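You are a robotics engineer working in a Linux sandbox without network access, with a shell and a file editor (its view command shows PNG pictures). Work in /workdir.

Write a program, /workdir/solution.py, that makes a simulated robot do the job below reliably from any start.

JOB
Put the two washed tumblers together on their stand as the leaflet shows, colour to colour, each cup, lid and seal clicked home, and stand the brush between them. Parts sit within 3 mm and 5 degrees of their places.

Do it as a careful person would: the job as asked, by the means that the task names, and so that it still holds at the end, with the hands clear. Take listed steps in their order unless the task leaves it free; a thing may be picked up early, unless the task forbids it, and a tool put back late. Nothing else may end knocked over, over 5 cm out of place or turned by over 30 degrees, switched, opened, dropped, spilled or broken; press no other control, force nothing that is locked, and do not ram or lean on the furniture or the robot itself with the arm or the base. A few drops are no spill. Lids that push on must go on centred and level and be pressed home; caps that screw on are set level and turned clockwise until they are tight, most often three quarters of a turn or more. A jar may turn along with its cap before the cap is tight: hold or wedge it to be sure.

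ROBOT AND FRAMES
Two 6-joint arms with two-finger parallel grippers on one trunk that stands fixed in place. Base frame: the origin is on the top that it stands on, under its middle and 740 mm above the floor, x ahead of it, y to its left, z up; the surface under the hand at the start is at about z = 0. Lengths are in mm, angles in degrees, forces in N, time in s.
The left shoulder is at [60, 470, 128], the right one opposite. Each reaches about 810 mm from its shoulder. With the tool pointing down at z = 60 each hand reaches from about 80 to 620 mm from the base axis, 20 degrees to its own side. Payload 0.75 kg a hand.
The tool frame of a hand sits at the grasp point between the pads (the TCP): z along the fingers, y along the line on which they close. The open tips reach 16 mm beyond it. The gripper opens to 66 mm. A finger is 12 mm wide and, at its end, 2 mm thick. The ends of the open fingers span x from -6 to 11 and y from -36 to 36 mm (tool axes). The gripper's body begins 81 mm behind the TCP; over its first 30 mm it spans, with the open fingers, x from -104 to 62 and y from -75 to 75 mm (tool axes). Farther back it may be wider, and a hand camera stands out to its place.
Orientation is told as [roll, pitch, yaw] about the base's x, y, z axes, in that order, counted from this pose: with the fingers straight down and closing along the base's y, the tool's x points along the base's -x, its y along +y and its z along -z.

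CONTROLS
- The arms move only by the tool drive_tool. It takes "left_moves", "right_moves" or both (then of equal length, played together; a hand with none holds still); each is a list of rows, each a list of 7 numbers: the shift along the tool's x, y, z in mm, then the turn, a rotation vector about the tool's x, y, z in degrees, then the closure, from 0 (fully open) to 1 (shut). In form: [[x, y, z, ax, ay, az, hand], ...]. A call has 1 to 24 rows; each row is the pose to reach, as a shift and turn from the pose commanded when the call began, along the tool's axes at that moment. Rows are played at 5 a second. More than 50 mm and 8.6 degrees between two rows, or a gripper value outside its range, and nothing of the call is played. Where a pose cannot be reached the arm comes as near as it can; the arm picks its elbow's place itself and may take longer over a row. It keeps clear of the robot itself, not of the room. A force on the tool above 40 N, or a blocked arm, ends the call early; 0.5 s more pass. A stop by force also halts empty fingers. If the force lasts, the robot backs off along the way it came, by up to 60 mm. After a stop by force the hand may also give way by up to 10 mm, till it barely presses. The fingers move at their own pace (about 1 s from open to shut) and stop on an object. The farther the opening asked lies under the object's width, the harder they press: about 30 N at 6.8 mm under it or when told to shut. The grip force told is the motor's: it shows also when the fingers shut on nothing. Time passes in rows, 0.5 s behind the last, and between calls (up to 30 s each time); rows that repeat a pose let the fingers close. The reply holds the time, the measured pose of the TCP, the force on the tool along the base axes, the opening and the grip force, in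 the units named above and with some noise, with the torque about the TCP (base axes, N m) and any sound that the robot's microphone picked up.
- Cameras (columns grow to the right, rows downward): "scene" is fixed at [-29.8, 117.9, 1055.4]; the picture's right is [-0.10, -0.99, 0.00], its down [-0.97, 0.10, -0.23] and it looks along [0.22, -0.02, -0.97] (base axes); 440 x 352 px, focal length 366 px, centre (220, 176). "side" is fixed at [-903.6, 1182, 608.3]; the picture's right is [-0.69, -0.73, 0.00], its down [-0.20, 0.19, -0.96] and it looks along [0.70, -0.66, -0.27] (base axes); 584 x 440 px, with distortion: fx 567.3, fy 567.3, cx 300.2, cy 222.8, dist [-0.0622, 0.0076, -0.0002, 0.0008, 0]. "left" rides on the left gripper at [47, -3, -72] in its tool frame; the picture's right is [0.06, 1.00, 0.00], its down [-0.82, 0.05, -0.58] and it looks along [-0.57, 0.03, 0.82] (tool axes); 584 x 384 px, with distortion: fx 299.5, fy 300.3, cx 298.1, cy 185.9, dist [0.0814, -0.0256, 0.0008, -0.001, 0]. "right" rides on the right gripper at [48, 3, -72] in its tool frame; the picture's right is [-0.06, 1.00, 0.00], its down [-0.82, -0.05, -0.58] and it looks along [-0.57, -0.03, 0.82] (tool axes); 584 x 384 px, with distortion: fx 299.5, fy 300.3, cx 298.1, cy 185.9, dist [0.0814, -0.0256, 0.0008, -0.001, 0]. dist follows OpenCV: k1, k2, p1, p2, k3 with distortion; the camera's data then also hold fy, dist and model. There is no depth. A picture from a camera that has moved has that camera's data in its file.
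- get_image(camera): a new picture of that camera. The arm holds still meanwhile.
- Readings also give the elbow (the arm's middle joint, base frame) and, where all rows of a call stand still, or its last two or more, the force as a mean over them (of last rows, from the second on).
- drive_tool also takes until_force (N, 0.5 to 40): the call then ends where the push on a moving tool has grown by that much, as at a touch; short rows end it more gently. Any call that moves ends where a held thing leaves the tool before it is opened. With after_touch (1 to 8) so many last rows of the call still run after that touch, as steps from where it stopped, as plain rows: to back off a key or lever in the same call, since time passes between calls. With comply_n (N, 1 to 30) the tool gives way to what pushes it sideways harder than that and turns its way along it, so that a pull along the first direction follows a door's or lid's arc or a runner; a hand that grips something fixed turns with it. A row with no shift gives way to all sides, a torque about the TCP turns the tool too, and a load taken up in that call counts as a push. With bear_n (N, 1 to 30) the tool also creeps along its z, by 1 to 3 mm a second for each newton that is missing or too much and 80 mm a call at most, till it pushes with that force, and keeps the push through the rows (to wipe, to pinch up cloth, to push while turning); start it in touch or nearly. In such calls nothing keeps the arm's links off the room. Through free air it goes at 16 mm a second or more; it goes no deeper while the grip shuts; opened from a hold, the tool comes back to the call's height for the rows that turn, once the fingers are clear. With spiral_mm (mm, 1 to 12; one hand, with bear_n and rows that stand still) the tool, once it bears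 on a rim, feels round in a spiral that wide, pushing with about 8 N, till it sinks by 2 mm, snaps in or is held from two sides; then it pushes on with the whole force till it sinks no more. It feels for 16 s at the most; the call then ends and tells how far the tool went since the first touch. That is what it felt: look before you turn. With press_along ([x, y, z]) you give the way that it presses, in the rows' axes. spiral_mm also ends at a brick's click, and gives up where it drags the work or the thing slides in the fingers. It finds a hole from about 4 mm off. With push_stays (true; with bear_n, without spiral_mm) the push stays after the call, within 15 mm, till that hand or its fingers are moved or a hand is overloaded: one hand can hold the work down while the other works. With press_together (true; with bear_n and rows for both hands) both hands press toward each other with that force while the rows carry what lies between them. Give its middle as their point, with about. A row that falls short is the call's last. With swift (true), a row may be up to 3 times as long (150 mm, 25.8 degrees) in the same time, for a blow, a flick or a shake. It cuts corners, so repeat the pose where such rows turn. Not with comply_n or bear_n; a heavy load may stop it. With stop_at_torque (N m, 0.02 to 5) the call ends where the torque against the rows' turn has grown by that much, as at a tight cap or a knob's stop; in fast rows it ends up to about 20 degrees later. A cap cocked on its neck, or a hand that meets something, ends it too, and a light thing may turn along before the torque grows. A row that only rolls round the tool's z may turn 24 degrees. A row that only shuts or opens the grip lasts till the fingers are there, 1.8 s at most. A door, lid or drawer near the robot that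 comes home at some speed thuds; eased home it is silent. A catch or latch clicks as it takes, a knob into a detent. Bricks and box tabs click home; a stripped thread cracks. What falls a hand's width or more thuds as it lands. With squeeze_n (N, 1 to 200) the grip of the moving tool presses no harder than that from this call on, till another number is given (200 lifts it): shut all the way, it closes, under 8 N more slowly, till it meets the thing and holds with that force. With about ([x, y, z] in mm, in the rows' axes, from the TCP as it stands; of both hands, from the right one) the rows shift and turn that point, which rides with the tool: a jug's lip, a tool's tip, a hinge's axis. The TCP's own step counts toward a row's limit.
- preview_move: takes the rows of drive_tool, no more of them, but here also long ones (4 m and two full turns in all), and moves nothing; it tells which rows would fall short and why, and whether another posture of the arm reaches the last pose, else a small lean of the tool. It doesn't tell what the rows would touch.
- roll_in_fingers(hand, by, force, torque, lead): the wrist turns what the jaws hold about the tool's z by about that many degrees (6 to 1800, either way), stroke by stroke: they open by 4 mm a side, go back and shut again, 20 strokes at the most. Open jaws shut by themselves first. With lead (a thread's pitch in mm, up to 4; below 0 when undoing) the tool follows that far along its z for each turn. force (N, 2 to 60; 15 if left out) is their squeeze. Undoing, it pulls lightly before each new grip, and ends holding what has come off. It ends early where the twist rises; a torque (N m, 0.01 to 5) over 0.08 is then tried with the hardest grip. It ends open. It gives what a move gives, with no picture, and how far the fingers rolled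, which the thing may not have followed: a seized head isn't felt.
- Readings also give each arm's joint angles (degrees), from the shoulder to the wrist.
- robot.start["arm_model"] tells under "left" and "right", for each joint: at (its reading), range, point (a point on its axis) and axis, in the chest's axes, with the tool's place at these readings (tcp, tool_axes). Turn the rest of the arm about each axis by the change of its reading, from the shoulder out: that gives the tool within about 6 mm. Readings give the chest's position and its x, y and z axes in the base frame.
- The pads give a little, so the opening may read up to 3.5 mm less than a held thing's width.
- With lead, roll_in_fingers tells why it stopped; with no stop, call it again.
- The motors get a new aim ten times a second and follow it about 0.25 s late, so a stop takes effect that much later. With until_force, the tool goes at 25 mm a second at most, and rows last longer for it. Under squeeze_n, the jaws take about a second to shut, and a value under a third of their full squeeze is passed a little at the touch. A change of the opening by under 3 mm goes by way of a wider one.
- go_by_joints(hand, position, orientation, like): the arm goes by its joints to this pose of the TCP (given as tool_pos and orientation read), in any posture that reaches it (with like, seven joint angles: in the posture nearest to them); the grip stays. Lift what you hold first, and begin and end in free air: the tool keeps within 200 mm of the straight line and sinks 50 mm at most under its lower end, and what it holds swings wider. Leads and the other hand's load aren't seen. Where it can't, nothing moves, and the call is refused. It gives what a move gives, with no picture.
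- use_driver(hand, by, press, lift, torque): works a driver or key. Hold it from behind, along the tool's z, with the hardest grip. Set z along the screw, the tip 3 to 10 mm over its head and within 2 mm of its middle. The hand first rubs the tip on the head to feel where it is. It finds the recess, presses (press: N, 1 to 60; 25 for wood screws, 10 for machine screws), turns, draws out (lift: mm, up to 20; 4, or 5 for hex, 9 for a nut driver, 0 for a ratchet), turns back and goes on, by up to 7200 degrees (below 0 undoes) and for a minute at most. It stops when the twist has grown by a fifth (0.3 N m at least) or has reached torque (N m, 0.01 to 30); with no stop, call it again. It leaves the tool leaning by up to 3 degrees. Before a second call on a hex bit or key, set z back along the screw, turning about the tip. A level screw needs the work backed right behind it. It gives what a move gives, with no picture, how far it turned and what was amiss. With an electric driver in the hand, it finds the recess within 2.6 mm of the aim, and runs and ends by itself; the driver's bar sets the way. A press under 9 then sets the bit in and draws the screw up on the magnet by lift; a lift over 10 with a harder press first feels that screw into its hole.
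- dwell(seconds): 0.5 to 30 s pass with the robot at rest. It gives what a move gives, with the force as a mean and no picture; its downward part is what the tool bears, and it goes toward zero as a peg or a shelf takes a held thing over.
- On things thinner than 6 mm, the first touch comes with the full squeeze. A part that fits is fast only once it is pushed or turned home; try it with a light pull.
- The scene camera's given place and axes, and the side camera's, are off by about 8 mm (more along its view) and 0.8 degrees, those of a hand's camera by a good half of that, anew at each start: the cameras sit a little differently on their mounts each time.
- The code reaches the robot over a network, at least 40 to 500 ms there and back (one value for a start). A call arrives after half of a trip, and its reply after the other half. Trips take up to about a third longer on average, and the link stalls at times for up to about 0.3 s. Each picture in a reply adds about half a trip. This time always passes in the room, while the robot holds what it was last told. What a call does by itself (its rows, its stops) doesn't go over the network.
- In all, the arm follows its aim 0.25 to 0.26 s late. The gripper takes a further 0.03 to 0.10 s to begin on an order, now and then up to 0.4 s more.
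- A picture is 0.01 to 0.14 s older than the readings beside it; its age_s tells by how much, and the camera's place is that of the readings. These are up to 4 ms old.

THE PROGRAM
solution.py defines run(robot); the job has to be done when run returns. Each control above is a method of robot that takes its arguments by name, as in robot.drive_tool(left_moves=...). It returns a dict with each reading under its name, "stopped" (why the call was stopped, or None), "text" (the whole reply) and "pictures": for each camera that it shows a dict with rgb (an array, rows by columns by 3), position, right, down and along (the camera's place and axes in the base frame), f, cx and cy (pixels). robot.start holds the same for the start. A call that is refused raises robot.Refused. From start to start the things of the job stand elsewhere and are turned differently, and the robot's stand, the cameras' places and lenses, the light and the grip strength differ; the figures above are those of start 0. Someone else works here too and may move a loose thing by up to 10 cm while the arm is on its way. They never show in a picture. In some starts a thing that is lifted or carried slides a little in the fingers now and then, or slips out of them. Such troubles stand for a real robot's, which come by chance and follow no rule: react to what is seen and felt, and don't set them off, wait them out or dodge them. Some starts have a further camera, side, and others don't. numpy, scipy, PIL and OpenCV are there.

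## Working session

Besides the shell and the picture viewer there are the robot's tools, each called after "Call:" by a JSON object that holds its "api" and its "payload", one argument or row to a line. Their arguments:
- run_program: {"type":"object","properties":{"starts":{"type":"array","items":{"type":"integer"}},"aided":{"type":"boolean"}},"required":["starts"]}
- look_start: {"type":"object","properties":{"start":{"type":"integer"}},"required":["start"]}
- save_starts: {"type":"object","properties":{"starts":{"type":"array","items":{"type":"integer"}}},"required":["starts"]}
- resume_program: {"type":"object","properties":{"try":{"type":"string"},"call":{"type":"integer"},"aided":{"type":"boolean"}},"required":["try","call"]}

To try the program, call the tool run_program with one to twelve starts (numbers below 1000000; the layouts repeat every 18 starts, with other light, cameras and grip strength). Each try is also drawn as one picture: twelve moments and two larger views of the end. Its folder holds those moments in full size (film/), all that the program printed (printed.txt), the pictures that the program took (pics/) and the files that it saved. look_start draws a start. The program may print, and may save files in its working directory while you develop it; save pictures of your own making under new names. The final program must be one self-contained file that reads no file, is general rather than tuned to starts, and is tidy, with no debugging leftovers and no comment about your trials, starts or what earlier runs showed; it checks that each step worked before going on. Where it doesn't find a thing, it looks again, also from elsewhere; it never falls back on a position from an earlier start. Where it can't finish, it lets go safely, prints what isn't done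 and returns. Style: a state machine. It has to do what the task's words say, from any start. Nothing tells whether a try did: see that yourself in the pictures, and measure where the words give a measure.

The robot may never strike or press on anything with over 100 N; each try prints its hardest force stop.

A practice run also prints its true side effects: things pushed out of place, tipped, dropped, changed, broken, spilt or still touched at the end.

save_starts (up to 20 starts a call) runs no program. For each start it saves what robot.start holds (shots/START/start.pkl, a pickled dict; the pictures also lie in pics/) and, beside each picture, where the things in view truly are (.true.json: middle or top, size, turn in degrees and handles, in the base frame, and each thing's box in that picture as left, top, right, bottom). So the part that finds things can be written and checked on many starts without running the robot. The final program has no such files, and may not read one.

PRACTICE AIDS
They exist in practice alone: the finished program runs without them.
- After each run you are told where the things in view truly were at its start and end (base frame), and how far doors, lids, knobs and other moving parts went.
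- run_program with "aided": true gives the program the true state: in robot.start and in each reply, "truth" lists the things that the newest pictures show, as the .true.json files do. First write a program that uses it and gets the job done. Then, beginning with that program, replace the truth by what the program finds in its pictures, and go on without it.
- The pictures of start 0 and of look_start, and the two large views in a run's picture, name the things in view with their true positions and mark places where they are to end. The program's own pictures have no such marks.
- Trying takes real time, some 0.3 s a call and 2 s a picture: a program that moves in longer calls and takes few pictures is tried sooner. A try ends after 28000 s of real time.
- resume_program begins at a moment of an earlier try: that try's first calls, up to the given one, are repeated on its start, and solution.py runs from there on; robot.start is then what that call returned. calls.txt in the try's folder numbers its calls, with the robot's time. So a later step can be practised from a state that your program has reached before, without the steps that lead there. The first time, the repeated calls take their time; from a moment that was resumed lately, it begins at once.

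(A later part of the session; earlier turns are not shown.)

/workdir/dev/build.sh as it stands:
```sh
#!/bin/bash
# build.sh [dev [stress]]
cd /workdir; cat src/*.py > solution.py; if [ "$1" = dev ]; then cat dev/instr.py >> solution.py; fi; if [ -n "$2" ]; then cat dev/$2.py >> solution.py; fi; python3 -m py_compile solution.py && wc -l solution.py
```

```bash
cd /workdir && awk '/t753\] prepare brush/{f=1} f' runs/034_start129/log.txt | sed -e 's/ sta:[^ ]*//; s/ [to]\(boo\|cup\|lid\|sea\|str\):[^ ]*//g' | cut -c1-200 | head -48; cat src/e_arm.py
```

```text
  [461 t753] prepare brush  LEAN bru 3.8+-0.2 true 4
  [461 t753] approach brush right lean 40 tips 152 cost 1 spot None
    look 108 right 0.2s 
  [464 t761] grasp brush 
      #465 t763 r z204.5 F[-0.5, 1.4, 1.2] w28.1 true [393, -105, 99] t4  
      #466 t764 r z180.6 F[0.1, 0.4, 1.2] w28.1 true [393, -105, 99] t4  
      #467 t765 r z178.9 F[-0.8, -0.9, 1.8] w28.1 true [393, -105, 99] t4  
      #468 t767 r z176.8 F[-0.5, 0.8, 0.5] w28.1 true [393, -105, 99] t4  
      #469 t768 r z175.8 F[-0.9, 0.1, 2.7] w6.5 true [393, -105, 99] t4  
  [469 t768] straighten brush 
      #470 t770 r z181.4 F[-1.1, -3.8, -1.8] w6.5 true [396, -106, 103] t1  
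      #471 t771 r z182.4 F[-1.0, -1.7, 0.3] w6.5 true [398, -105, 105] t0  
  [471 t771] insert brush est [0.17 0.55 5.59] axis [0.04 0.08] true [1, 1, 6]
      #472 t772 r z177.6 F[0.2, -0.3, 1.4] w6.5 true [398, -106, 100] t0 rel [1, 0, 1]  
      #473 t773 r z176.6 F[0.1, -0.3, 5.1] w6.5 true [399, -105, 99] t0 rel [2, 1, 0]  
  [473 t773] release brush est [ 2.46  0.39 -0.14] axis [-0.38  0.16] true [2, 1, 0]
      #474 t775 r z176.7 F[-0.4, 0.1, 3.4] w6.5 true [399, -106, 99] t0  
      #475 t776 r z176.9 F[1.2, 1.8, 0.4] w28.3 true [393, -106, 99] t3  
      #476 t778 r z220.9 F[0.1, 0.3, -2.1] w28.3 true [393, -106, 99] t3  
  [476 t778] check brush 
    look 109 left 0.3s bru:98[-1,-3,0]
    look 110 right 0.2s 
  [478 t778] gauge brush  LEAN bru 3.6+-1.1 true 3
    look 111 right 0.4s bru:88[0,-2,0]
  [481 t783] prepare brush  LEAN bru 3.6+-0.2 true 3
  [481 t783] approach brush right lean 40 tips 152 cost 1 spot None
    look 112 right 0.2s 
  [484 t791] grasp brush 
      #485 t793 r z204.8 F[-0.3, 0.8, 1.3] w28.1 true [393, -106, 99] t3  
      #486 t794 r z201.9 F[0.2, -0.5, 0.4] w28.1 true [393, -106, 99] t3  
      #487 t796 r z213.0 F[0.2, 0.2, -1.3] w28.1 true [393, -106, 99] t3  
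      #488 t797 r z205.2 F[-0.6, -0.2, 0.9] w28.1 true [393, -106, 99] t3  
      #489 t799 r z177.2 F[1.0, 0.3, 0.9] w28.1 true [393, -106, 99] t3  
      #490 t800 r z176.0 F[0.1, 0.3, 2.4] w6.5 true [393, -106, 99] t3  
  [490 t800] straighten brush 
      #491 t802 r z181.7 F[-0.2, -2.2, -0.5] w6.5 true [397, -106, 104] t0  
  [491 t802] insert brush est [0.05 0.21 4.96] axis [-0.14  0.24] true [0, 0, 5]
      #492 t803 r z177.3 F[-0.6, -0.2, 0.8] w6.5 true [398, -106, 99] t0 rel [1, 0, 0]  
      #493 t804 r z176.5 F[-0.5, 1.0, 8.9] w6.5 true [399, -105, 99] t1 rel [2, 1, 0]  
  [493 t804] release brush est [ 4.05  2.01 -0.12] axis [-0.93 -0.15] true [2, 1, 0]
      #494 t806 r z176.7 F[-0.9, -1.7, -1.1] w6.5 true [398, -106, 99] t1  
      #495 t807 r z176.8 F[0.8, 0.9, 0.0] w28.3 true [398, -106, 99] t0  
      #496 t809 r z221.0 F[-0.8, 0.1, -1.1] w28.3 true [398, -106, 99] t0  
  [496 t809] check brush 
    look 113 left 0.3s bru:95[-1,-2,0]
    look 114 right 0.2s 
  [498 t809] gauge brush  LEAN bru 0.3+-1.1 true 0
    look 115 right 0.3s bru:88[-1,-2,0]


# -------------------------------------------------------------------- arms

PAD = np.array([3.4, 0, 11])        # where the fingers bear on a part, in their frame


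class Trouble(Exception):
    """A step did not go as planned."""


class Link:
    """Passes calls on to the robot, hands the readings to the arms and keeps the sounds that were heard."""

    def __init__(self, robot):
        self.robot, self.arms, self.sounds = robot, {}, []

    def call(self, control, **arguments):
        try:
            reply = getattr(self.robot, control)(**arguments)
        except self.robot.Refused as refusal:
            raise Trouble(f'{control} was refused: {refusal}') from refusal
        self.sounds += re.findall('snap|pop', str(reply.get('heard', '')))
        if control != 'get_image':
            stopped = reply['stopped'] or 'out of reach' in reply['text']
            for arm in self.arms.values():
                arm.read(reply)
                arm.aim_known &= not stopped
            if stopped:
                raise Trouble(reply['stopped'] or 'out of reach')
        return reply


class Arm:
    """One arm: its readings, the estimate of its true pose, and its motion."""
    OPEN = 66.
    # reading minus command after a joint has last moved down or up its scale, in degrees
    LAG = np.array([[.2, .5, .9, .25, .35, .2], [-.2, .1, 0., -.25, -.25, -.2]])
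    SLACK = np.array([.06, .1, .06, .04, .04, .1])      # smaller turns are not worth making
    GIVE = np.array([.2, .125, .15, .6, .5, 1.])        # degrees per N m

    def __init__(self, link, side, belief):
        self.link, self.side = link, side
        self.closure, self.held = 0., None
        self.learned = np.zeros((2, 6))
        self.read(link.robot.start)
        self.aim, self.aim_known = self.q - self.lag(self.q).mean(0), False
        data = link.robot.start['pictures'][side]
        self.lens, self.mount = Lens(data), inverse(forward(side, self.q)) @ camera_pose(data)
        self.flange = Flange(belief, side, self.q)
        self.camera = Node(belief, self.flange, self.mount, (3.2, 3.2, 5.5, .5, .5, .5))
        self.fingers = Thing(belief, 'fingers', '', finger_shape(self.OPEN))
        self.fingers.put(self.flange, self.flange.frame(), (.8, .3, .8, .3, .3, .3), self.flange.frame())

    def read(self, reply):
        def told(name):
            return reply[f'{self.side}_{name}']
        rotation = Rotation.from_euler('xyz', told('orientation'), degrees=True).as_matrix() @ FINGERS_DOWN
        self.q = np.delete(told('joint angles'), 2)
        self.q = self.sharpened(pose(told('tool_pos'), rotation))
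        self.width = told('grip_width')

    def sharpened(self, tool):
        """The joint readings, made to agree with the more finely told tool pose."""
        near, twists = forward(self.side, self.q, True)
        weight = np.r_[[.4] * 3, np.ones(3), [.2] * 6]
        rows = np.vstack([adjoint(inverse(near)) @ twists, np.eye(6)]) * weight[:, None]
        wanted = np.r_[pose_step(inverse(near) @ tool), np.zeros(6)] * weight
        return self.q + np.linalg.lstsq(rows, wanted, rcond=None)[0]

    def frame(self, q=None):
        """Where the fingers truly are at these readings."""
        return self.flange.frame(self.q if q is None else q) @ self.fingers.local

    def solve(self, frame):
        """The readings at which the fingers truly are at the frame, or None."""
        q = self.flange.readings_for(frame @ inverse(self.fingers.local))
        return q if joint_margin(q) > 0 else None

    def camera_at(self, frame):
        return frame @ inverse(self.fingers.local) @ self.camera.local

    def blocks(self, frame, width=None):
        return [apply(frame, block) for block in hand_blocks(self.width if width is None else width)]

    def body(self, q, width=OPEN, load=None):
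        """Points on the hand, its load and the forearm at readings q, and the berth that each should keep."""
        frame, (points, berth) = self.frame(q), hand_points(round(width))
        load = np.zeros((0, 3)) if load is None else load
        forearm = np.linspace(apply(frame, (0, 0, -200)), elbow_at(self.side, q), 7)
        return (np.vstack([apply(frame, np.vstack([points, load])), forearm]),
                np.r_[berth, np.zeros(len(load)), np.full(len(forearm), 45)])

    def lag(self, q):
        lag = self.LAG + self.learned
        lag[0, 1] += 1.4 * joint_load(self.side, q)[1]
        return lag

    def send(self, aims):
        """Plays joint commands as rows."""
        for first in range(0, len(aims), 24):
            some, base = aims[first:first + 24], inverse(forward(self.side, self.aim))
            rows = [[*pose_step(base @ forward(self.side, aim)).tolist(), self.closure] for aim in some]
            self.link.call('drive_tool', **{self.side + '_moves': rows})
            self.aim = some[-1]

    def anchor(self):
        """Makes the robot's commanded pose known again, after the start or a stop."""
        if not self.aim_known:
            self.aim = self.q - self.lag(self.q).mean(0)
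            tool = forward(self.side, self.aim)
            angles = Rotation.from_matrix(tool[:3, :3] @ FINGERS_DOWN).as_euler('xyz', degrees=True)
            self.link.call('go_by_joints', hand=self.side, position=tool[:3, 3].tolist(),
                           orientation=angles.tolist(), like=np.insert(self.q, 2, 0).tolist())
            self.aim_known = True

    def rows_along(self, aims, pace, ease):
        """Spaces commands along a chain of joint commands: fast in the middle, slow at the ends."""
        steps = [pose_step(inverse(forward(self.side, a)) @ forward(self.side, b)) for a, b in zip(aims, aims[1:])]
        travelled = np.cumsum([0] + [max(np.linalg.norm(s[:3]), 5.8 * np.linalg.norm(s[3:]), 1e-3) for s in steps])
        marks = [0.]
        while marks[-1] < travelled[-1]:
            marks.append(marks[-1] + min(ease, pace, max(12., .6 * (travelled[-1] - marks[-1]))))
            ease *= 2.2
        marks = travelled[-1] * (1 - np.array(marks[-2::-1]) / marks[-1])
        return list(np.array([np.interp(marks, travelled, joint) for joint in np.transpose(aims)]).T)

    def move(self, *legs, pace=42., ease=8., learn=True):
        """Goes along chains of joint readings, leading each joint by the lag of the way it turns."""
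        self.anchor()
        start, q, aim, rows = self.q, self.q, self.aim, []
        way = np.full(6, -1)
        for leg in legs:
            aims = [aim]
            aim = np.r_[q[0] - self.lag(q)[:, 0].mean(), aim[1:]]
            for goal in leg:
                pieces = int(np.abs(goal - q).max() / 3) + 1
                turning = np.abs(goal - q) > self.SLACK
                way = np.where(turning, goal > q, way)
                for share in np.arange(1, pieces + 1) / pieces:
                    between = q + (goal - q) * share
                    aim = np.where(turning, between - self.lag(between)[way, range(6)], aim)
                    aims.append(aim)
                q = np.where(turning, goal, q)
            rows += self.rows_along(aims, pace, ease)
        self.send(rows)
        for joint in np.flatnonzero((np.abs(self.q - start) > .1) & (way >= 0) & learn):
            self.learned[way[joint], joint] += .6 * np.clip(self.q[joint] - q[joint], -.6, .6)

    def straight(self, goal, start=None):
        """Joint readings along the straight line to the goal, or None if some are out of reach."""
        start = self.frame() if start is None else start
        step = pose_step(inverse(start) @ goal)
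        pieces = int(max(np.linalg.norm(step[:3]), 4 * np.linalg.norm(step[3:])) / 15) + 1
        chain = [self.solve(start @ step_pose(step * i / pieces)) for i in range(1, pieces + 1)]
        return None if any(q is None for q in chain) else chain

    def glide(self, goal, pace=20., ease=3., learn=True):
        chain = self.straight(goal)
        if chain is None:
            raise Trouble(f'the {self.side} hand cannot reach its goal')
        self.move(chain, pace=pace, ease=ease, learn=learn)

    def creep(self, point, target):
        """Brings a point that rides on the fingers to a target near by.

        The big joints stick when they turn back. So the arm only sinks, by the elbow alone where the shoulder
        would have to rise for it, and the wrist does the sideways part.
        """
        off, twists = target - apply(self.frame(), point), self.twists(target)
        sinking = np.array([0, 0, min(off[2], 0), 0, 0, 0])
        step = np.linalg.solve(twists, sinking)
        if step[1] < 0:
            step = np.r_[0, 0, np.linalg.solve(twists[2:, 2:], sinking[2:])]
        aside = off[:2] - twists[:2] @ step
        if np.hypot(*aside) > .4:
            step[3:5] += np.clip(np.linalg.lstsq(twists[:2, 3:5], aside, rcond=.15)[0], -1, 1)
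        self.move([self.q + step], pace=10., ease=4., learn=False)

    def settle(self, goal, point, tolerance):
        """Comes to rest with a point that rides on the fingers over its place in the goal, always from above."""
        self.glide(goal)
        for attempt in range(12):
            off, slack = apply(goal, point) - apply(self.frame(), point), .3 * max(attempt - 3, 0)
            if np.hypot(*off[:2]) > 3.5 or off[2] > 2.5 + slack:
                self.glide(raised(goal, 7 * (off[2] > 2.5)))
            elif np.hypot(*off[:2]) > tolerance + slack or -off[2] > max(tolerance, 1.5) + slack:
                self.creep(point, apply(goal, point) - .25 * off[2] * UP)
            else:
                return
        raise Trouble(f'the {self.side} hand does not come to rest at its goal')

    def twists(self, point):
        """How a point on the hand moves and turns per degree of each joint."""
        return adjoint(pose(-point)) @ forward(self.side, self.q + self.flange.offsets(self.q), True)[1]

    def push(self, rest, force):
        """Commands the soft joints so far beyond the rest command that the fingers bear down with a force."""
        lever = self.twists(apply(self.frame(), PAD))[2]
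        self.send([rest - self.GIVE * np.degrees(force * lever) / 1000])

    def relax(self):
        """Takes all load off what the fingers touch."""
        self.anchor()
        self.send(self.rows_along([self.aim, self.q - self.lag(self.q).mean(0)], 25., 25.))

    def set_fingers(self, width):
        self.anchor()
        self.closure = float(np.clip(1 - width / self.OPEN, 0, 1))
        self.send([self.aim] * 2)

    def open_wide(self):
        if self.closure:
            self.set_fingers(self.OPEN)
```

```bash
cd /workdir && rm -rf /tmp/src_v12 && cp -r src /tmp/src_v12 && (OMP_NUM_THREADS=1 timeout 500 python3 dev/mock.py 0 3 2>&1 | tail -8) ; dev/build.sh dev tilts
```

```text
All parts are in their places.
0 tbo:L20(5) obo:L0(3) tcu:L10(2) ocu:L10(3) tli:L0(3) [L0] oli:R20(4) [R20] tse:L0(2) ose:R20(5) tst:R55(7) ost:R55(7) br:R55(8) | sim 463s calls 253 pics 93 cpu 21
All parts are in their places.
3 tbo:R10(6) obo:R0(3) tcu:L20(4) ocu:L10(7)> ocu:R0(2) tli:L20(5) [L20] oli:R10(2) [R0] tse:L20(6) ose:R0(2) tst:R55(7) ost:R80(8) br:R70(7) | sim 496s calls 269 pics 100 cpu 23
2513 solution.py
```

Call:
{"api": "run_program", "payload": {
  "starts": [132,133,134,135,136,137,138,139,140,141,142,143],
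  "aided": true
}}

```text
start 132: the program ran to its end; ended at 1001 s after 558 calls; force stops 0; side effects: none; picture: runs/035_start132/film.png
truly, at the start (base frame, mm): tumbler stand middle [282.0, -56.0, 29.0], turned 83.0 degrees; teal silicone boot middle [151.0, -254.0, 15.0], turned 86.0 degrees; teal straw middle [312.0, -445.0, 18.0], turned -59.0 degrees; orange silicone boot middle [96.0, 127.0, 15.0], turned 59.0 degrees; orange straw middle [266.0, -370.0, 18.0], turned -59.0 degrees; straw brush middle [305.0, -397.0, 19.0], turned -59.0 degrees; teal tumbler middle [285.0, 183.0, 53.0], turned -122.0 degrees; teal tumbler lid middle [155.0, 256.0, 11.0], turned -86.0 degrees; teal straw seal middle [188.0, 384.0, 10.0], turned 137.0 degrees; orange tumbler middle [315.0, 285.0, 53.0], turned -71.0 degrees; orange tumbler lid middle [319.0, -259.0, 11.0], turned -73.0 degrees; orange straw seal middle [234.0, -237.0, 10.0], turned -96.0 degrees; leaflet middle [487.0, 8.0, 133.0], turned -92.0 degrees; straw rest middle [289.0, -407.0, 10.0], turned -59.0 degrees
truly, at the end (base frame, mm): tumbler stand middle [282.0, -56.0, 29.0], turned 83.0 degrees; teal silicone boot middle [281.0, -112.0, 27.0], turned 107.0 degrees; teal straw middle [281.0, -113.0, 106.0], turned -94.0 degrees; orange silicone boot middle [294.0, -2.0, 27.0], turned 42.0 degrees; orange straw middle [295.0, -3.0, 106.0], turned -46.0 degrees; straw brush middle [251.0, -53.0, 99.0], turned -100.0 degrees; teal tumbler middle [281.0, -112.0, 69.0], turned -144.0 degrees; teal tumbler lid middle [281.0, -112.0, 123.0], turned 35.0 degrees; teal straw seal middle [281.0, -112.0, 136.0], turned -75.0 degrees; orange tumbler middle [294.0, -2.0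, 69.0], turned -95.0 degrees; orange tumbler lid middle [294.0, -2.0, 123.0], turned -79.0 degrees; orange straw seal middle [294.0, -2.0, 136.0], turned -61.0 degrees; straw rest middle [289.0, -408.0, 10.0], turned -59.0 degrees
[225 carry] carry (teal seal): stopped in row 16 (left hand): the held thing left the tool; the commanded pose is now the measured one
[508 aim] aim (brush): the right hand does not come to rest at its goal
[558 finish] All parts are in their places.
[558 finish] cpu 183 clock 1001.1 looks 149

start 133: the program ran to its end; ended at 778 s after 484 calls; force stops 0; side effects: none; picture: runs/035_start133/film.png
truly, at the start (base frame, mm): tumbler stand middle [298.0, -117.0, 29.0], turned -93.0 degrees; teal silicone boot middle [148.0, -237.0, 15.0], turned 152.0 degrees; teal straw middle [332.0, -520.0, 18.0], turned -97.0 degrees; orange silicone boot middle [446.0, 235.0, 15.0], turned 136.0 degrees; orange straw middle [343.0, -433.0, 18.0], turned -97.0 degrees; straw brush middle [357.0, -478.0, 19.0], turned -97.0 degrees; teal tumbler middle [283.0, 70.0, 53.0], turned -86.0 degrees; teal tumbler lid middle [180.0, 50.0, 11.0], turned -116.0 degrees; teal straw seal middle [290.0, 229.0, 10.0], turned 38.0 degrees; orange tumbler middle [485.0, 120.0, 53.0], turned -87.0 degrees; orange tumbler lid middle [373.0, -330.0, 11.0], turned -98.0 degrees; orange straw seal middle [402.0, -246.0, 10.0], turned -81.0 degrees; leaflet middle [540.0, -148.0, 133.0], turned -92.0 degrees
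truly, at the end (base frame, mm): tumbler stand middle [299.0, -116.0, 29.0], turned -93.0 degrees; teal silicone boot middle [295.0, -61.0, 27.0], turned 147.0 degrees; teal straw middle [296.0, -62.0, 106.0], turned -109.0 degrees; orange silicone boot middle [290.0, -171.0, 27.0], turned 51.0 degrees; orange straw middle [291.0, -171.0, 106.0], turned 31.0 degrees; straw brush middle [330.0, -118.0, 99.0], turned 10.0 degrees; teal tumbler middle [295.0, -61.0, 69.0], turned -98.0 degrees; teal tumbler lid middle [295.0, -61.0, 123.0], turned -142.0 degrees; teal straw seal middle [295.0, -61.0, 136.0], turned 13.0 degrees; orange tumbler middle [290.0, -171.0, 69.0], turned -86.0 degrees; orange tumbler lid middle [290.0, -171.0, 123.0], turned -89.0 degrees; orange straw seal middle [290.0, -171.0, 136.0], turned 155.0 degrees; straw rest middle [337.0, -476.0, 10.0], turned -97.0 degrees; leaflet middle [540.0, -148.0, 133.0], turned -92.0 degrees
[484 finish] All parts are in their places.
[484 finish] cpu 96 clock 777.6 looks 120

start 134: the program ran to its end; ended at 735 s after 521 calls; force stops 0; side effects: none; picture: runs/035_start134/film.png
truly, at the start (base frame, mm): tumbler stand middle [377.0, -158.0, 29.0], turned -172.0 degrees; teal silicone boot middle [150.0, -266.0, 15.0], turned 137.0 degrees; teal straw middle [272.0, -455.0, 18.0], turned -104.0 degrees; orange silicone boot middle [62.0, 127.0, 15.0], turned -26.0 degrees; orange straw middle [293.0, -370.0, 18.0], turned -104.0 degrees; straw brush middle [301.0, -417.0, 19.0], turned -104.0 degrees; teal tumbler middle [449.0, 33.0, 53.0], turned -104.0 degrees; teal tumbler lid middle [285.0, 168.0, 11.0], turned -49.0 degrees; teal straw seal middle [321.0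, 284.0, 10.0], turned -110.0 degrees; orange tumbler middle [402.0, 136.0, 53.0], turned -31.0 degrees; orange tumbler lid middle [439.0, -284.0, 11.0], turned -103.0 degrees; orange straw seal middle [347.0, -266.0, 10.0], turned -56.0 degrees; leaflet middle [607.0, -104.0, 133.0], turned -87.0 degrees; straw rest middle [283.0, -413.0, 10.0], turned -104.0 degrees
truly, at the end (base frame, mm): tumbler stand middle [377.0, -158.0, 29.0], turned -171.0 degrees; teal silicone boot middle [432.0, -143.0, 27.0], turned 132.0 degrees; teal straw middle [431.0, -143.0, 106.0], turned -103.0 degrees; orange silicone boot middle [320.0, -160.0, 27.0], turned -138.0 degrees; orange straw middle [321.0, -160.0, 106.0], turned 60.0 degrees; straw brush middle [381.0, -187.0, 99.0], turned -19.0 degrees; teal tumbler middle [432.0, -143.0, 69.0], turned -115.0 degrees; teal tumbler lid middle [432.0, -143.0, 123.0], turned -69.0 degrees; teal straw seal middle [432.0, -143.0, 136.0], turned 170.0 degrees; orange tumbler middle [320.0, -160.0, 69.0], turned -98.0 degrees; orange tumbler lid middle [320.0, -160.0, 123.0], turned -95.0 degrees; orange straw seal middle [320.0, -160.0, 136.0], turned 20.0 degrees; straw rest middle [283.0, -413.0, 10.0], turned -104.0 degrees
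[68 insert] insert (orange boot): it does not go in
[365 carry] carry (orange straw): stopped in row 17 (right hand): the held thing left the tool; the commanded pose is now the measured one
[521 finish] All parts are in their places.
[521 finish] cpu 116 clock 735.4 looks 128

start 135: the program ran to its end; ended at 794 s after 519 calls; force stops 0; side effects: none; picture: runs/035_start135/film.png
truly, at the start (base frame, mm): tumbler stand middle [363.0, -80.0, 29.0], turned -76.0 degrees; teal silicone boot middle [428.0, -518.0, 15.0], turned 137.0 degrees; teal straw middle [324.0, -442.0, 18.0], turned -81.0 degrees; orange silicone boot middle [177.0, -24.0, 15.0], turned -64.0 degrees; orange straw middle [311.0, -355.0, 18.0], turned -81.0 degrees; straw brush middle [336.0, -395.0, 19.0], turned -81.0 degrees; teal tumbler middle [445.0, 148.0, 53.0], turned -7.0 degrees; teal tumbler lid middle [253.0, 187.0, 11.0], turned 73.0 degrees; teal straw seal middle [360.0, 279.0, 10.0], turned -89.0 degrees; orange tumbler middle [458.0, 234.0, 53.0], turned -77.0 degrees; orange tumbler lid middle [455.0, -284.0, 11.0], turned -131.0 degrees; orange straw seal middle [361.0, -247.0, 10.0], turned -53.0 degrees; leaflet middle [611.0, -59.0, 133.0], turned -90.0 degrees; straw rest middle [318.0, -399.0, 10.0], turned -81.0 degrees
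truly, at the end (base frame, mm): tumbler stand middle [364.0, -80.0, 29.0], turned -76.0 degrees; teal silicone boot middle [344.0, -26.0, 27.0], turned 172.0 degrees; teal straw middle [345.0, -26.0, 106.0], turned -88.0 degrees; orange silicone boot middle [371.0, -136.0, 27.0], turned -88.0 degrees; orange straw middle [371.0, -135.0, 106.0], turned -75.0 degrees; straw brush middle [394.0, -72.0, 99.0], turned -94.0 degrees; teal tumbler middle [344.0, -26.0, 69.0], turned -2.0 degrees; teal tumbler lid middle [344.0, -26.0, 123.0], turned 71.0 degrees; teal straw seal middle [344.0, -26.0, 136.0], turned -138.0 degrees; orange tumbler middle [371.0, -136.0, 69.0], turned -138.0 degrees; orange tumbler lid middle [371.0, -136.0, 123.0], turned -56.0 degrees; orange straw seal middle [371.0, -136.0, 136.0], turned -50.0 degrees; straw rest middle [317.0, -399.0, 10.0], turned -81.0 degrees
[132 carry] carry (orange cup): stopped in row 12 (right hand): the held thing left the tool; the commanded pose is now the measured one
[519 finish] All parts are in their places.
[519 finish] cpu 125 clock 794.1 looks 122

start 136: the program ran to its end; ended at 668 s after 451 calls; force stops 0; side effects: none; picture: runs/035_start136/film.png
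truly, at the start (base frame, mm): tumbler stand middle [309.0, -110.0, 29.0], turned 36.0 degrees; teal silicone boot middle [148.0, -319.0, 15.0], turned 32.0 degrees; teal straw middle [345.0, -491.0, 18.0], turned -97.0 degrees; orange silicone boot middle [117.0, -147.0, 15.0], turned -133.0 degrees; orange straw middle [356.0, -403.0, 18.0], turned -97.0 degrees; straw brush middle [369.0, -448.0, 19.0], turned -97.0 degrees; teal tumbler middle [352.0, 47.0, 53.0], turned -110.0 degrees; teal tumbler lid middle [144.0, 159.0, 11.0], turned 152.0 degrees; teal straw seal middle [248.0, 232.0, 10.0], turned 147.0 degrees; orange tumbler middle [418.0, 186.0, 53.0], turned 167.0 degrees; orange tumbler lid middle [384.0, -272.0, 11.0], turned -71.0 degrees; orange straw seal middle [251.0, -321.0, 10.0], turned -145.0 degrees; leaflet middle [565.0, -122.0, 133.0], turned -92.0 degrees; straw rest middle [350.0, -447.0, 10.0], turned -97.0 degrees
truly, at the end (base frame, mm): tumbler stand middle [310.0, -110.0, 29.0], turned 36.0 degrees; teal silicone boot middle [268.0, -149.0, 27.0], turned 27.0 degrees; teal straw middle [268.0, -148.0, 106.0], turned -19.0 degrees; orange silicone boot middle [359.0, -81.0, 27.0], turned -164.0 degrees; orange straw middle [360.0, -81.0, 106.0], turned 30.0 degrees; straw brush middle [292.0, -86.0, 99.0], turned -106.0 degrees; teal tumbler middle [268.0, -149.0, 69.0], turned -109.0 degrees; teal tumbler lid middle [268.0, -149.0, 123.0], turned 133.0 degrees; teal straw seal middle [268.0, -149.0, 136.0], turned -151.0 degrees; orange tumbler middle [359.0, -81.0, 69.0], turned 148.0 degrees; orange tumbler lid middle [359.0, -81.0, 123.0], turned -42.0 degrees; orange straw seal middle [359.0, -81.0, 136.0], turned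 -119.0 degrees; straw rest middle [350.0, -447.0, 10.0], turned -97.0 degrees
[451 finish] All parts are in their places.
[451 finish] cpu 93 clock 667.7 looks 112

start 137: the program ran to its end; ended at 766 s after 534 calls; force stops 0; side effects: none; picture: runs/035_start137/film.png
truly, at the start (base frame, mm): tumbler stand middle [390.0, -56.0, 29.0], turned 69.0 degrees; teal silicone boot middle [219.0, -62.0, 15.0], turned -12.0 degrees; teal straw middle [271.0, -447.0, 18.0], turned -92.0 degrees; orange silicone boot middle [236.0, -155.0, 15.0], turned 100.0 degrees; orange straw middle [274.0, -359.0, 18.0], turned -92.0 degrees; straw brush middle [292.0, -402.0, 19.0], turned -92.0 degrees; teal tumbler middle [351.0, 133.0, 53.0], turned -88.0 degrees; teal tumbler lid middle [203.0, 129.0, 11.0], turned -86.0 degrees; teal straw seal middle [256.0, 231.0, 10.0], turned -128.0 degrees; orange tumbler middle [465.0, 226.0, 53.0], turned 156.0 degrees; orange tumbler lid middle [427.0, -231.0, 11.0], turned -111.0 degrees; orange straw seal middle [323.0, -271.0, 10.0], turned -84.0 degrees; leaflet middle [595.0, -59.0, 133.0], turned -91.0 degrees; straw rest middle [273.0, -403.0, 10.0], turned -92.0 degrees
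truly, at the end (base frame, mm): tumbler stand middle [391.0, -55.0, 29.0], turned 69.0 degrees; teal silicone boot middle [377.0, -110.0, 27.0], turned -13.0 degrees; teal straw middle [377.0, -111.0, 106.0], turned -86.0 degrees; orange silicone boot middle [417.0, -5.0, 27.0], turned 83.0 degrees; orange straw middle [417.0, -4.0, 106.0], turned -61.0 degrees; straw brush middle [362.0, -44.0, 99.0], turned -113.0 degrees; teal tumbler middle [377.0, -110.0, 69.0], turned -105.0 degrees; teal tumbler lid middle [377.0, -110.0, 123.0], turned -121.0 degrees; teal straw seal middle [377.0, -110.0, 136.0], turned 135.0 degrees; orange tumbler middle [417.0, -5.0, 69.0], turned 128.0 degrees; orange tumbler lid middle [417.0, -5.0, 123.0], turned -100.0 degrees; orange straw seal middle [417.0, -5.0, 136.0], turned -67.0 degrees; straw rest middle [272.0, -403.0, 10.0], turned -92.0 degrees
[534 finish] All parts are in their places.
[534 finish] cpu 87 clock 765.6 looks 109

start 138: the program ran to its end; ended at 789 s after 496 calls; force stops 0; side effects: none; picture: runs/035_start138/film.png
truly, at the start (base frame, mm): tumbler stand middle [297.0, -75.0, 29.0], turned 3.0 degrees; teal silicone boot middle [190.0, -247.0, 15.0], turned 58.0 degrees; teal straw middle [322.0, -542.0, 18.0], turned -64.0 degrees; orange silicone boot middle [223.0, 310.0, 15.0], turned 26.0 degrees; orange straw middle [283.0, -463.0, 18.0], turned -64.0 degrees; straw brush middle [319.0, -493.0, 19.0], turned -64.0 degrees; teal tumbler middle [348.0, 43.0, 53.0], turned -107.0 degrees; teal tumbler lid middle [217.0, 96.0, 11.0], turned 50.0 degrees; teal straw seal middle [335.0, 125.0, 10.0], turned 166.0 degrees; orange tumbler middle [445.0, 136.0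, 53.0], turned -68.0 degrees; orange tumbler lid middle [413.0, -241.0, 11.0], turned -64.0 degrees; orange straw seal middle [325.0, -337.0, 10.0], turned -36.0 degrees; leaflet middle [571.0, -154.0, 133.0], turned -91.0 degrees
truly, at the end (base frame, mm): tumbler stand middle [297.0, -75.0, 29.0], turned 3.0 degrees; teal silicone boot middle [242.0, -85.0, 27.0], turned 68.0 degrees; teal straw middle [242.0, -84.0, 106.0], turned -76.0 degrees; orange silicone boot middle [353.0, -78.0, 27.0], turned 15.0 degrees; orange straw middle [354.0, -78.0, 106.0], turned 28.0 degrees; straw brush middle [296.0, -43.0, 99.0], turned -132.0 degrees; teal tumbler middle [242.0, -85.0, 69.0], turned -100.0 degrees; teal tumbler lid middle [242.0, -85.0, 123.0], turned 42.0 degrees; teal straw seal middle [242.0, -85.0, 136.0], turned 151.0 degrees; orange tumbler middle [353.0, -78.0, 69.0], turned -104.0 degrees; orange tumbler lid middle [353.0, -78.0, 123.0], turned -75.0 degrees; orange straw seal middle [353.0, -78.0, 136.0], turned -6.0 degrees; straw rest middle [302.0, -502.0, 10.0], turned -64.0 degrees; leaflet middle [571.0, -154.0, 133.0], turned -91.0 degrees
[25 carry] carry (teal boot): stopped in row 10 (right hand): the held thing left the tool; the commanded pose is now the measured one
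[496 finish] All parts are in their places.
[496 finish] cpu 113 clock 789.4 looks 121

start 139: the program ran to its end; ended at 788 s after 458 calls; force stops 0; side effects: none; picture: runs/035_start139/film.png
truly, at the start (base frame, mm): tumbler stand middle [314.0, -93.0, 29.0], turned -97.0 degrees; teal silicone boot middle [173.0, -143.0, 15.0], turned 54.0 degrees; teal straw middle [243.0, -436.0, 18.0], turned -108.0 degrees; orange silicone boot middle [141.0, 169.0, 15.0], turned 51.0 degrees; orange straw middle [270.0, -353.0, 18.0], turned -108.0 degrees; straw brush middle [274.0, -400.0, 19.0], turned -108.0 degrees; teal tumbler middle [341.0, 118.0, 53.0], turned -107.0 degrees; teal tumbler lid middle [241.0, 148.0, 11.0], turned -133.0 degrees; teal straw seal middle [446.0, 318.0, 10.0], turned -54.0 degrees; orange tumbler middle [344.0, 226.0, 53.0], turned -45.0 degrees; orange tumbler lid middle [376.0, -247.0, 11.0], turned -88.0 degrees; orange straw seal middle [212.0, -252.0, 10.0], turned -65.0 degrees; leaflet middle [560.0, -52.0, 133.0], turned -93.0 degrees; straw rest middle [256.0, -394.0, 10.0], turned -108.0 degrees
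truly, at the end (base frame, mm): tumbler stand middle [314.0, -93.0, 29.0], turned -97.0 degrees; teal silicone boot middle [316.0, -36.0, 27.0], turned 65.0 degrees; teal straw middle [317.0, -36.0, 106.0], turned -89.0 degrees; orange silicone boot middle [301.0, -147.0, 27.0], turned 12.0 degrees; orange straw middle [301.0, -146.0, 106.0], turned -59.0 degrees; straw brush middle [344.0, -96.0, 99.0], turned 11.0 degrees; teal tumbler middle [316.0, -36.0, 69.0], turned -116.0 degrees; teal tumbler lid middle [316.0, -36.0, 123.0], turned -135.0 degrees; teal straw seal middle [316.0, -36.0, 136.0], turned -99.0 degrees; orange tumbler middle [301.0, -147.0, 69.0], turned -144.0 degrees; orange tumbler lid middle [301.0, -147.0, 123.0], turned -124.0 degrees; orange straw seal middle [301.0, -147.0, 136.0], turned -26.0 degrees; straw rest middle [256.0, -394.0, 10.0], turned -108.0 degrees
[458 finish] All parts are in their places.
[458 finish] cpu 88 clock 788.2 looks 110

start 140: the program ran to its end; ended at 822 s after 446 calls; force stops 0; side effects: none; picture: runs/035_start140/film.png
truly, at the start (base frame, mm): tumbler stand middle [405.0, -29.0, 29.0], turned 119.0 degrees; teal silicone boot middle [187.0, -168.0, 15.0], turned -50.0 degrees; teal straw middle [265.0, -481.0, 18.0], turned -85.0 degrees; orange silicone boot middle [207.0, 191.0, 15.0], turned 91.0 degrees; orange straw middle [257.0, -393.0, 18.0], turned -85.0 degrees; straw brush middle [280.0, -435.0, 19.0], turned -85.0 degrees; teal tumbler middle [415.0, 143.0, 53.0], turned -95.0 degrees; teal tumbler lid middle [315.0, 157.0, 11.0], turned 165.0 degrees; teal straw seal middle [300.0, 251.0, 10.0], turned -88.0 degrees; orange tumbler middle [464.0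, 266.0, 53.0], turned -112.0 degrees; orange tumbler lid middle [355.0, -189.0, 11.0], turned -93.0 degrees; orange straw seal middle [285.0, -204.0, 10.0], turned -64.0 degrees; leaflet middle [625.0, -85.0, 133.0], turned -88.0 degrees; straw rest middle [261.0, -437.0, 10.0], turned -85.0 degrees
truly, at the end (base frame, mm): tumbler stand middle [406.0, -29.0, 29.0], turned 119.0 degrees; teal silicone boot middle [438.0, -76.0, 27.0], turned -5.0 degrees; teal straw middle [437.0, -76.0, 106.0], turned -31.0 degrees; orange silicone boot middle [383.0, 24.0, 27.0], turned 92.0 degrees; orange straw middle [383.0, 24.0, 106.0], turned -47.0 degrees; straw brush middle [378.0, -43.0, 99.0], turned -96.0 degrees; teal tumbler middle [438.0, -76.0, 69.0], turned -119.0 degrees; teal tumbler lid middle [438.0, -76.0, 123.0], turned 147.0 degrees; teal straw seal middle [438.0, -76.0, 136.0], turned 164.0 degrees; orange tumbler middle [383.0, 24.0, 69.0], turned -143.0 degrees; orange tumbler lid middle [383.0, 24.0, 123.0], turned -82.0 degrees; orange straw seal middle [383.0, 24.0, 136.0], turned -60.0 degrees; straw rest middle [261.0, -437.0, 10.0], turned -85.0 degrees
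[446 finish] All parts are in their places.
[446 finish] cpu 95 clock 822.3 looks 111

start 141: the program ran to its end; ended at 634 s after 449 calls; force stops 0; side effects: none; picture: runs/035_start141/film.png
truly, at the start (base frame, mm): tumbler stand middle [341.0, -138.0, 29.0], turned 60.0 degrees; teal silicone boot middle [169.0, -291.0, 15.0], turned 122.0 degrees; teal straw middle [455.0, -513.0, 18.0], turned -58.0 degrees; orange silicone boot middle [248.0, 23.0, 15.0], turned -173.0 degrees; orange straw middle [408.0, -438.0, 18.0], turned -58.0 degrees; straw brush middle [447.0, -465.0, 19.0], turned -58.0 degrees; teal tumbler middle [408.0, 98.0, 53.0], turned -95.0 degrees; teal tumbler lid middle [254.0, 164.0, 11.0], turned 67.0 degrees; teal straw seal middle [479.0, 291.0, 10.0], turned 37.0 degrees; orange tumbler middle [416.0, 190.0, 53.0], turned -58.0 degrees; orange tumbler lid middle [436.0, -334.0, 11.0], turned -95.0 degrees; orange straw seal middle [242.0, -333.0, 10.0], turned -63.0 degrees; leaflet middle [611.0, -153.0, 133.0], turned -85.0 degrees; straw rest middle [431.0, -475.0, 10.0], turned -58.0 degrees
truly, at the end (base frame, mm): tumbler stand middle [341.0, -138.0, 29.0], turned 60.0 degrees; teal silicone boot middle [319.0, -189.0, 27.0], turned 112.0 degrees; teal straw middle [320.0, -189.0, 106.0], turned -1.0 degrees; orange silicone boot middle [375.0, -93.0, 27.0], turned 167.0 degrees; orange straw middle [374.0, -94.0, 106.0], turned -89.0 degrees; straw brush middle [313.0, -124.0, 99.0], turned -125.0 degrees; teal tumbler middle [319.0, -189.0, 69.0], turned -115.0 degrees; teal tumbler lid middle [319.0, -189.0, 123.0], turned 40.0 degrees; teal straw seal middle [319.0, -189.0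, 136.0], turned -55.0 degrees; orange tumbler middle [375.0, -93.0, 69.0], turned -70.0 degrees; orange tumbler lid middle [375.0, -93.0, 123.0], turned -92.0 degrees; orange straw seal middle [375.0, -93.0, 136.0], turned -35.0 degrees; straw rest middle [428.0, -473.0, 10.0], turned -58.0 degrees
[449 finish] All parts are in their places.
[449 finish] cpu 82 clock 633.8 looks 106

start 142: the program ran to its end; ended at 787 s after 509 calls; force stops 0; side effects: none; picture: runs/035_start142/film.png
truly, at the start (base frame, mm): tumbler stand middle [277.0, -12.0, 29.0], turned 141.0 degrees; teal silicone boot middle [458.0, 40.0, 15.0], turned 38.0 degrees; teal straw middle [224.0, -357.0, 18.0], turned -114.0 degrees; orange silicone boot middle [234.0, 154.0, 15.0], turned 160.0 degrees; orange straw middle [260.0, -277.0, 18.0], turned -114.0 degrees; straw brush middle [260.0, -324.0, 19.0], turned -114.0 degrees; teal tumbler middle [332.0, 192.0, 53.0], turned -33.0 degrees; teal tumbler lid middle [306.0, 357.0, 11.0], turned -97.0 degrees; teal straw seal middle [355.0, 441.0, 10.0], turned -112.0 degrees; orange tumbler middle [406.0, 289.0, 53.0], turned -93.0 degrees; orange tumbler lid middle [454.0, -145.0, 11.0], turned 31.0 degrees; orange straw seal middle [265.0, -159.0, 10.0], turned -94.0 degrees; leaflet middle [622.0, 111.0, 133.0], turned -88.0 degrees; straw rest middle [242.0, -317.0, 10.0], turned -114.0 degrees
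truly, at the end (base frame, mm): tumbler stand middle [277.0, -12.0, 29.0], turned 141.0 degrees; teal silicone boot middle [325.0, -42.0, 27.0], turned 46.0 degrees; teal straw middle [326.0, -42.0, 106.0], turned -90.0 degrees; orange silicone boot middle [237.0, 28.0, 27.0], turned -156.0 degrees; orange straw middle [238.0, 28.0, 106.0], turned -30.0 degrees; straw brush middle [257.0, -35.0, 99.0], turned -82.0 degrees; teal tumbler middle [325.0, -42.0, 69.0], turned -45.0 degrees; teal tumbler lid middle [325.0, -42.0, 123.0], turned -133.0 degrees; teal straw seal middle [325.0, -42.0, 136.0], turned -164.0 degrees; orange tumbler middle [237.0, 28.0, 69.0], turned -131.0 degrees; orange tumbler lid middle [237.0, 28.0, 123.0], turned 55.0 degrees; orange straw seal middle [237.0, 28.0, 136.0], turned -47.0 degrees; straw rest middle [243.0, -316.0, 10.0], turned -114.0 degrees
[509 finish] All parts are in their places.
[509 finish] cpu 98 clock 786.9 looks 113

start 143: the program ran to its end; ended at 630 s after 429 calls; force stops 0; side effects: none; picture: runs/035_start143/film.png
truly, at the start (base frame, mm): tumbler stand middle [361.0, -7.0, 29.0], turned -2.0 degrees; teal silicone boot middle [287.0, -159.0, 15.0], turned 150.0 degrees; teal straw middle [315.0, -450.0, 18.0], turned -88.0 degrees; orange silicone boot middle [85.0, 52.0, 15.0], turned -1.0 degrees; orange straw middle [312.0, -362.0, 18.0], turned -88.0 degrees; straw brush middle [332.0, -405.0, 19.0], turned -88.0 degrees; teal tumbler middle [370.0, 116.0, 53.0], turned -110.0 degrees; teal tumbler lid middle [248.0, 245.0, 11.0], turned 174.0 degrees; teal straw seal middle [484.0, 305.0, 10.0], turned -103.0 degrees; orange tumbler middle [464.0, 230.0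, 53.0], turned -101.0 degrees; orange tumbler lid middle [416.0, -217.0, 11.0], turned 160.0 degrees; orange straw seal middle [387.0, -302.0, 10.0], turned -84.0 degrees; leaflet middle [598.0, -33.0, 133.0], turned -90.0 degrees; straw rest middle [313.0, -406.0, 10.0], turned -88.0 degrees
truly, at the end (base frame, mm): tumbler stand middle [362.0, -6.0, 29.0], turned -2.0 degrees; teal silicone boot middle [306.0, -9.0, 27.0], turned 149.0 degrees; teal straw middle [307.0, -9.0, 106.0], turned -1.0 degrees; orange silicone boot middle [418.0, -14.0, 27.0], turned -96.0 degrees; orange straw middle [419.0, -15.0, 106.0], turned 12.0 degrees; straw brush middle [363.0, 26.0, 99.0], turned -23.0 degrees; teal tumbler middle [306.0, -9.0, 69.0], turned -120.0 degrees; teal tumbler lid middle [306.0, -9.0, 123.0], turned 161.0 degrees; teal straw seal middle [306.0, -9.0, 136.0], turned -136.0 degrees; orange tumbler middle [418.0, -14.0, 69.0], turned -133.0 degrees; orange tumbler lid middle [418.0, -14.0, 123.0], turned 178.0 degrees; orange straw seal middle [418.0, -14.0, 136.0], turned -87.0 degrees; straw rest middle [313.0, -406.0, 10.0], turned -88.0 degrees
[429 finish] All parts are in their places.
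[429 finish] cpu 84 clock 630.5 looks 106
```

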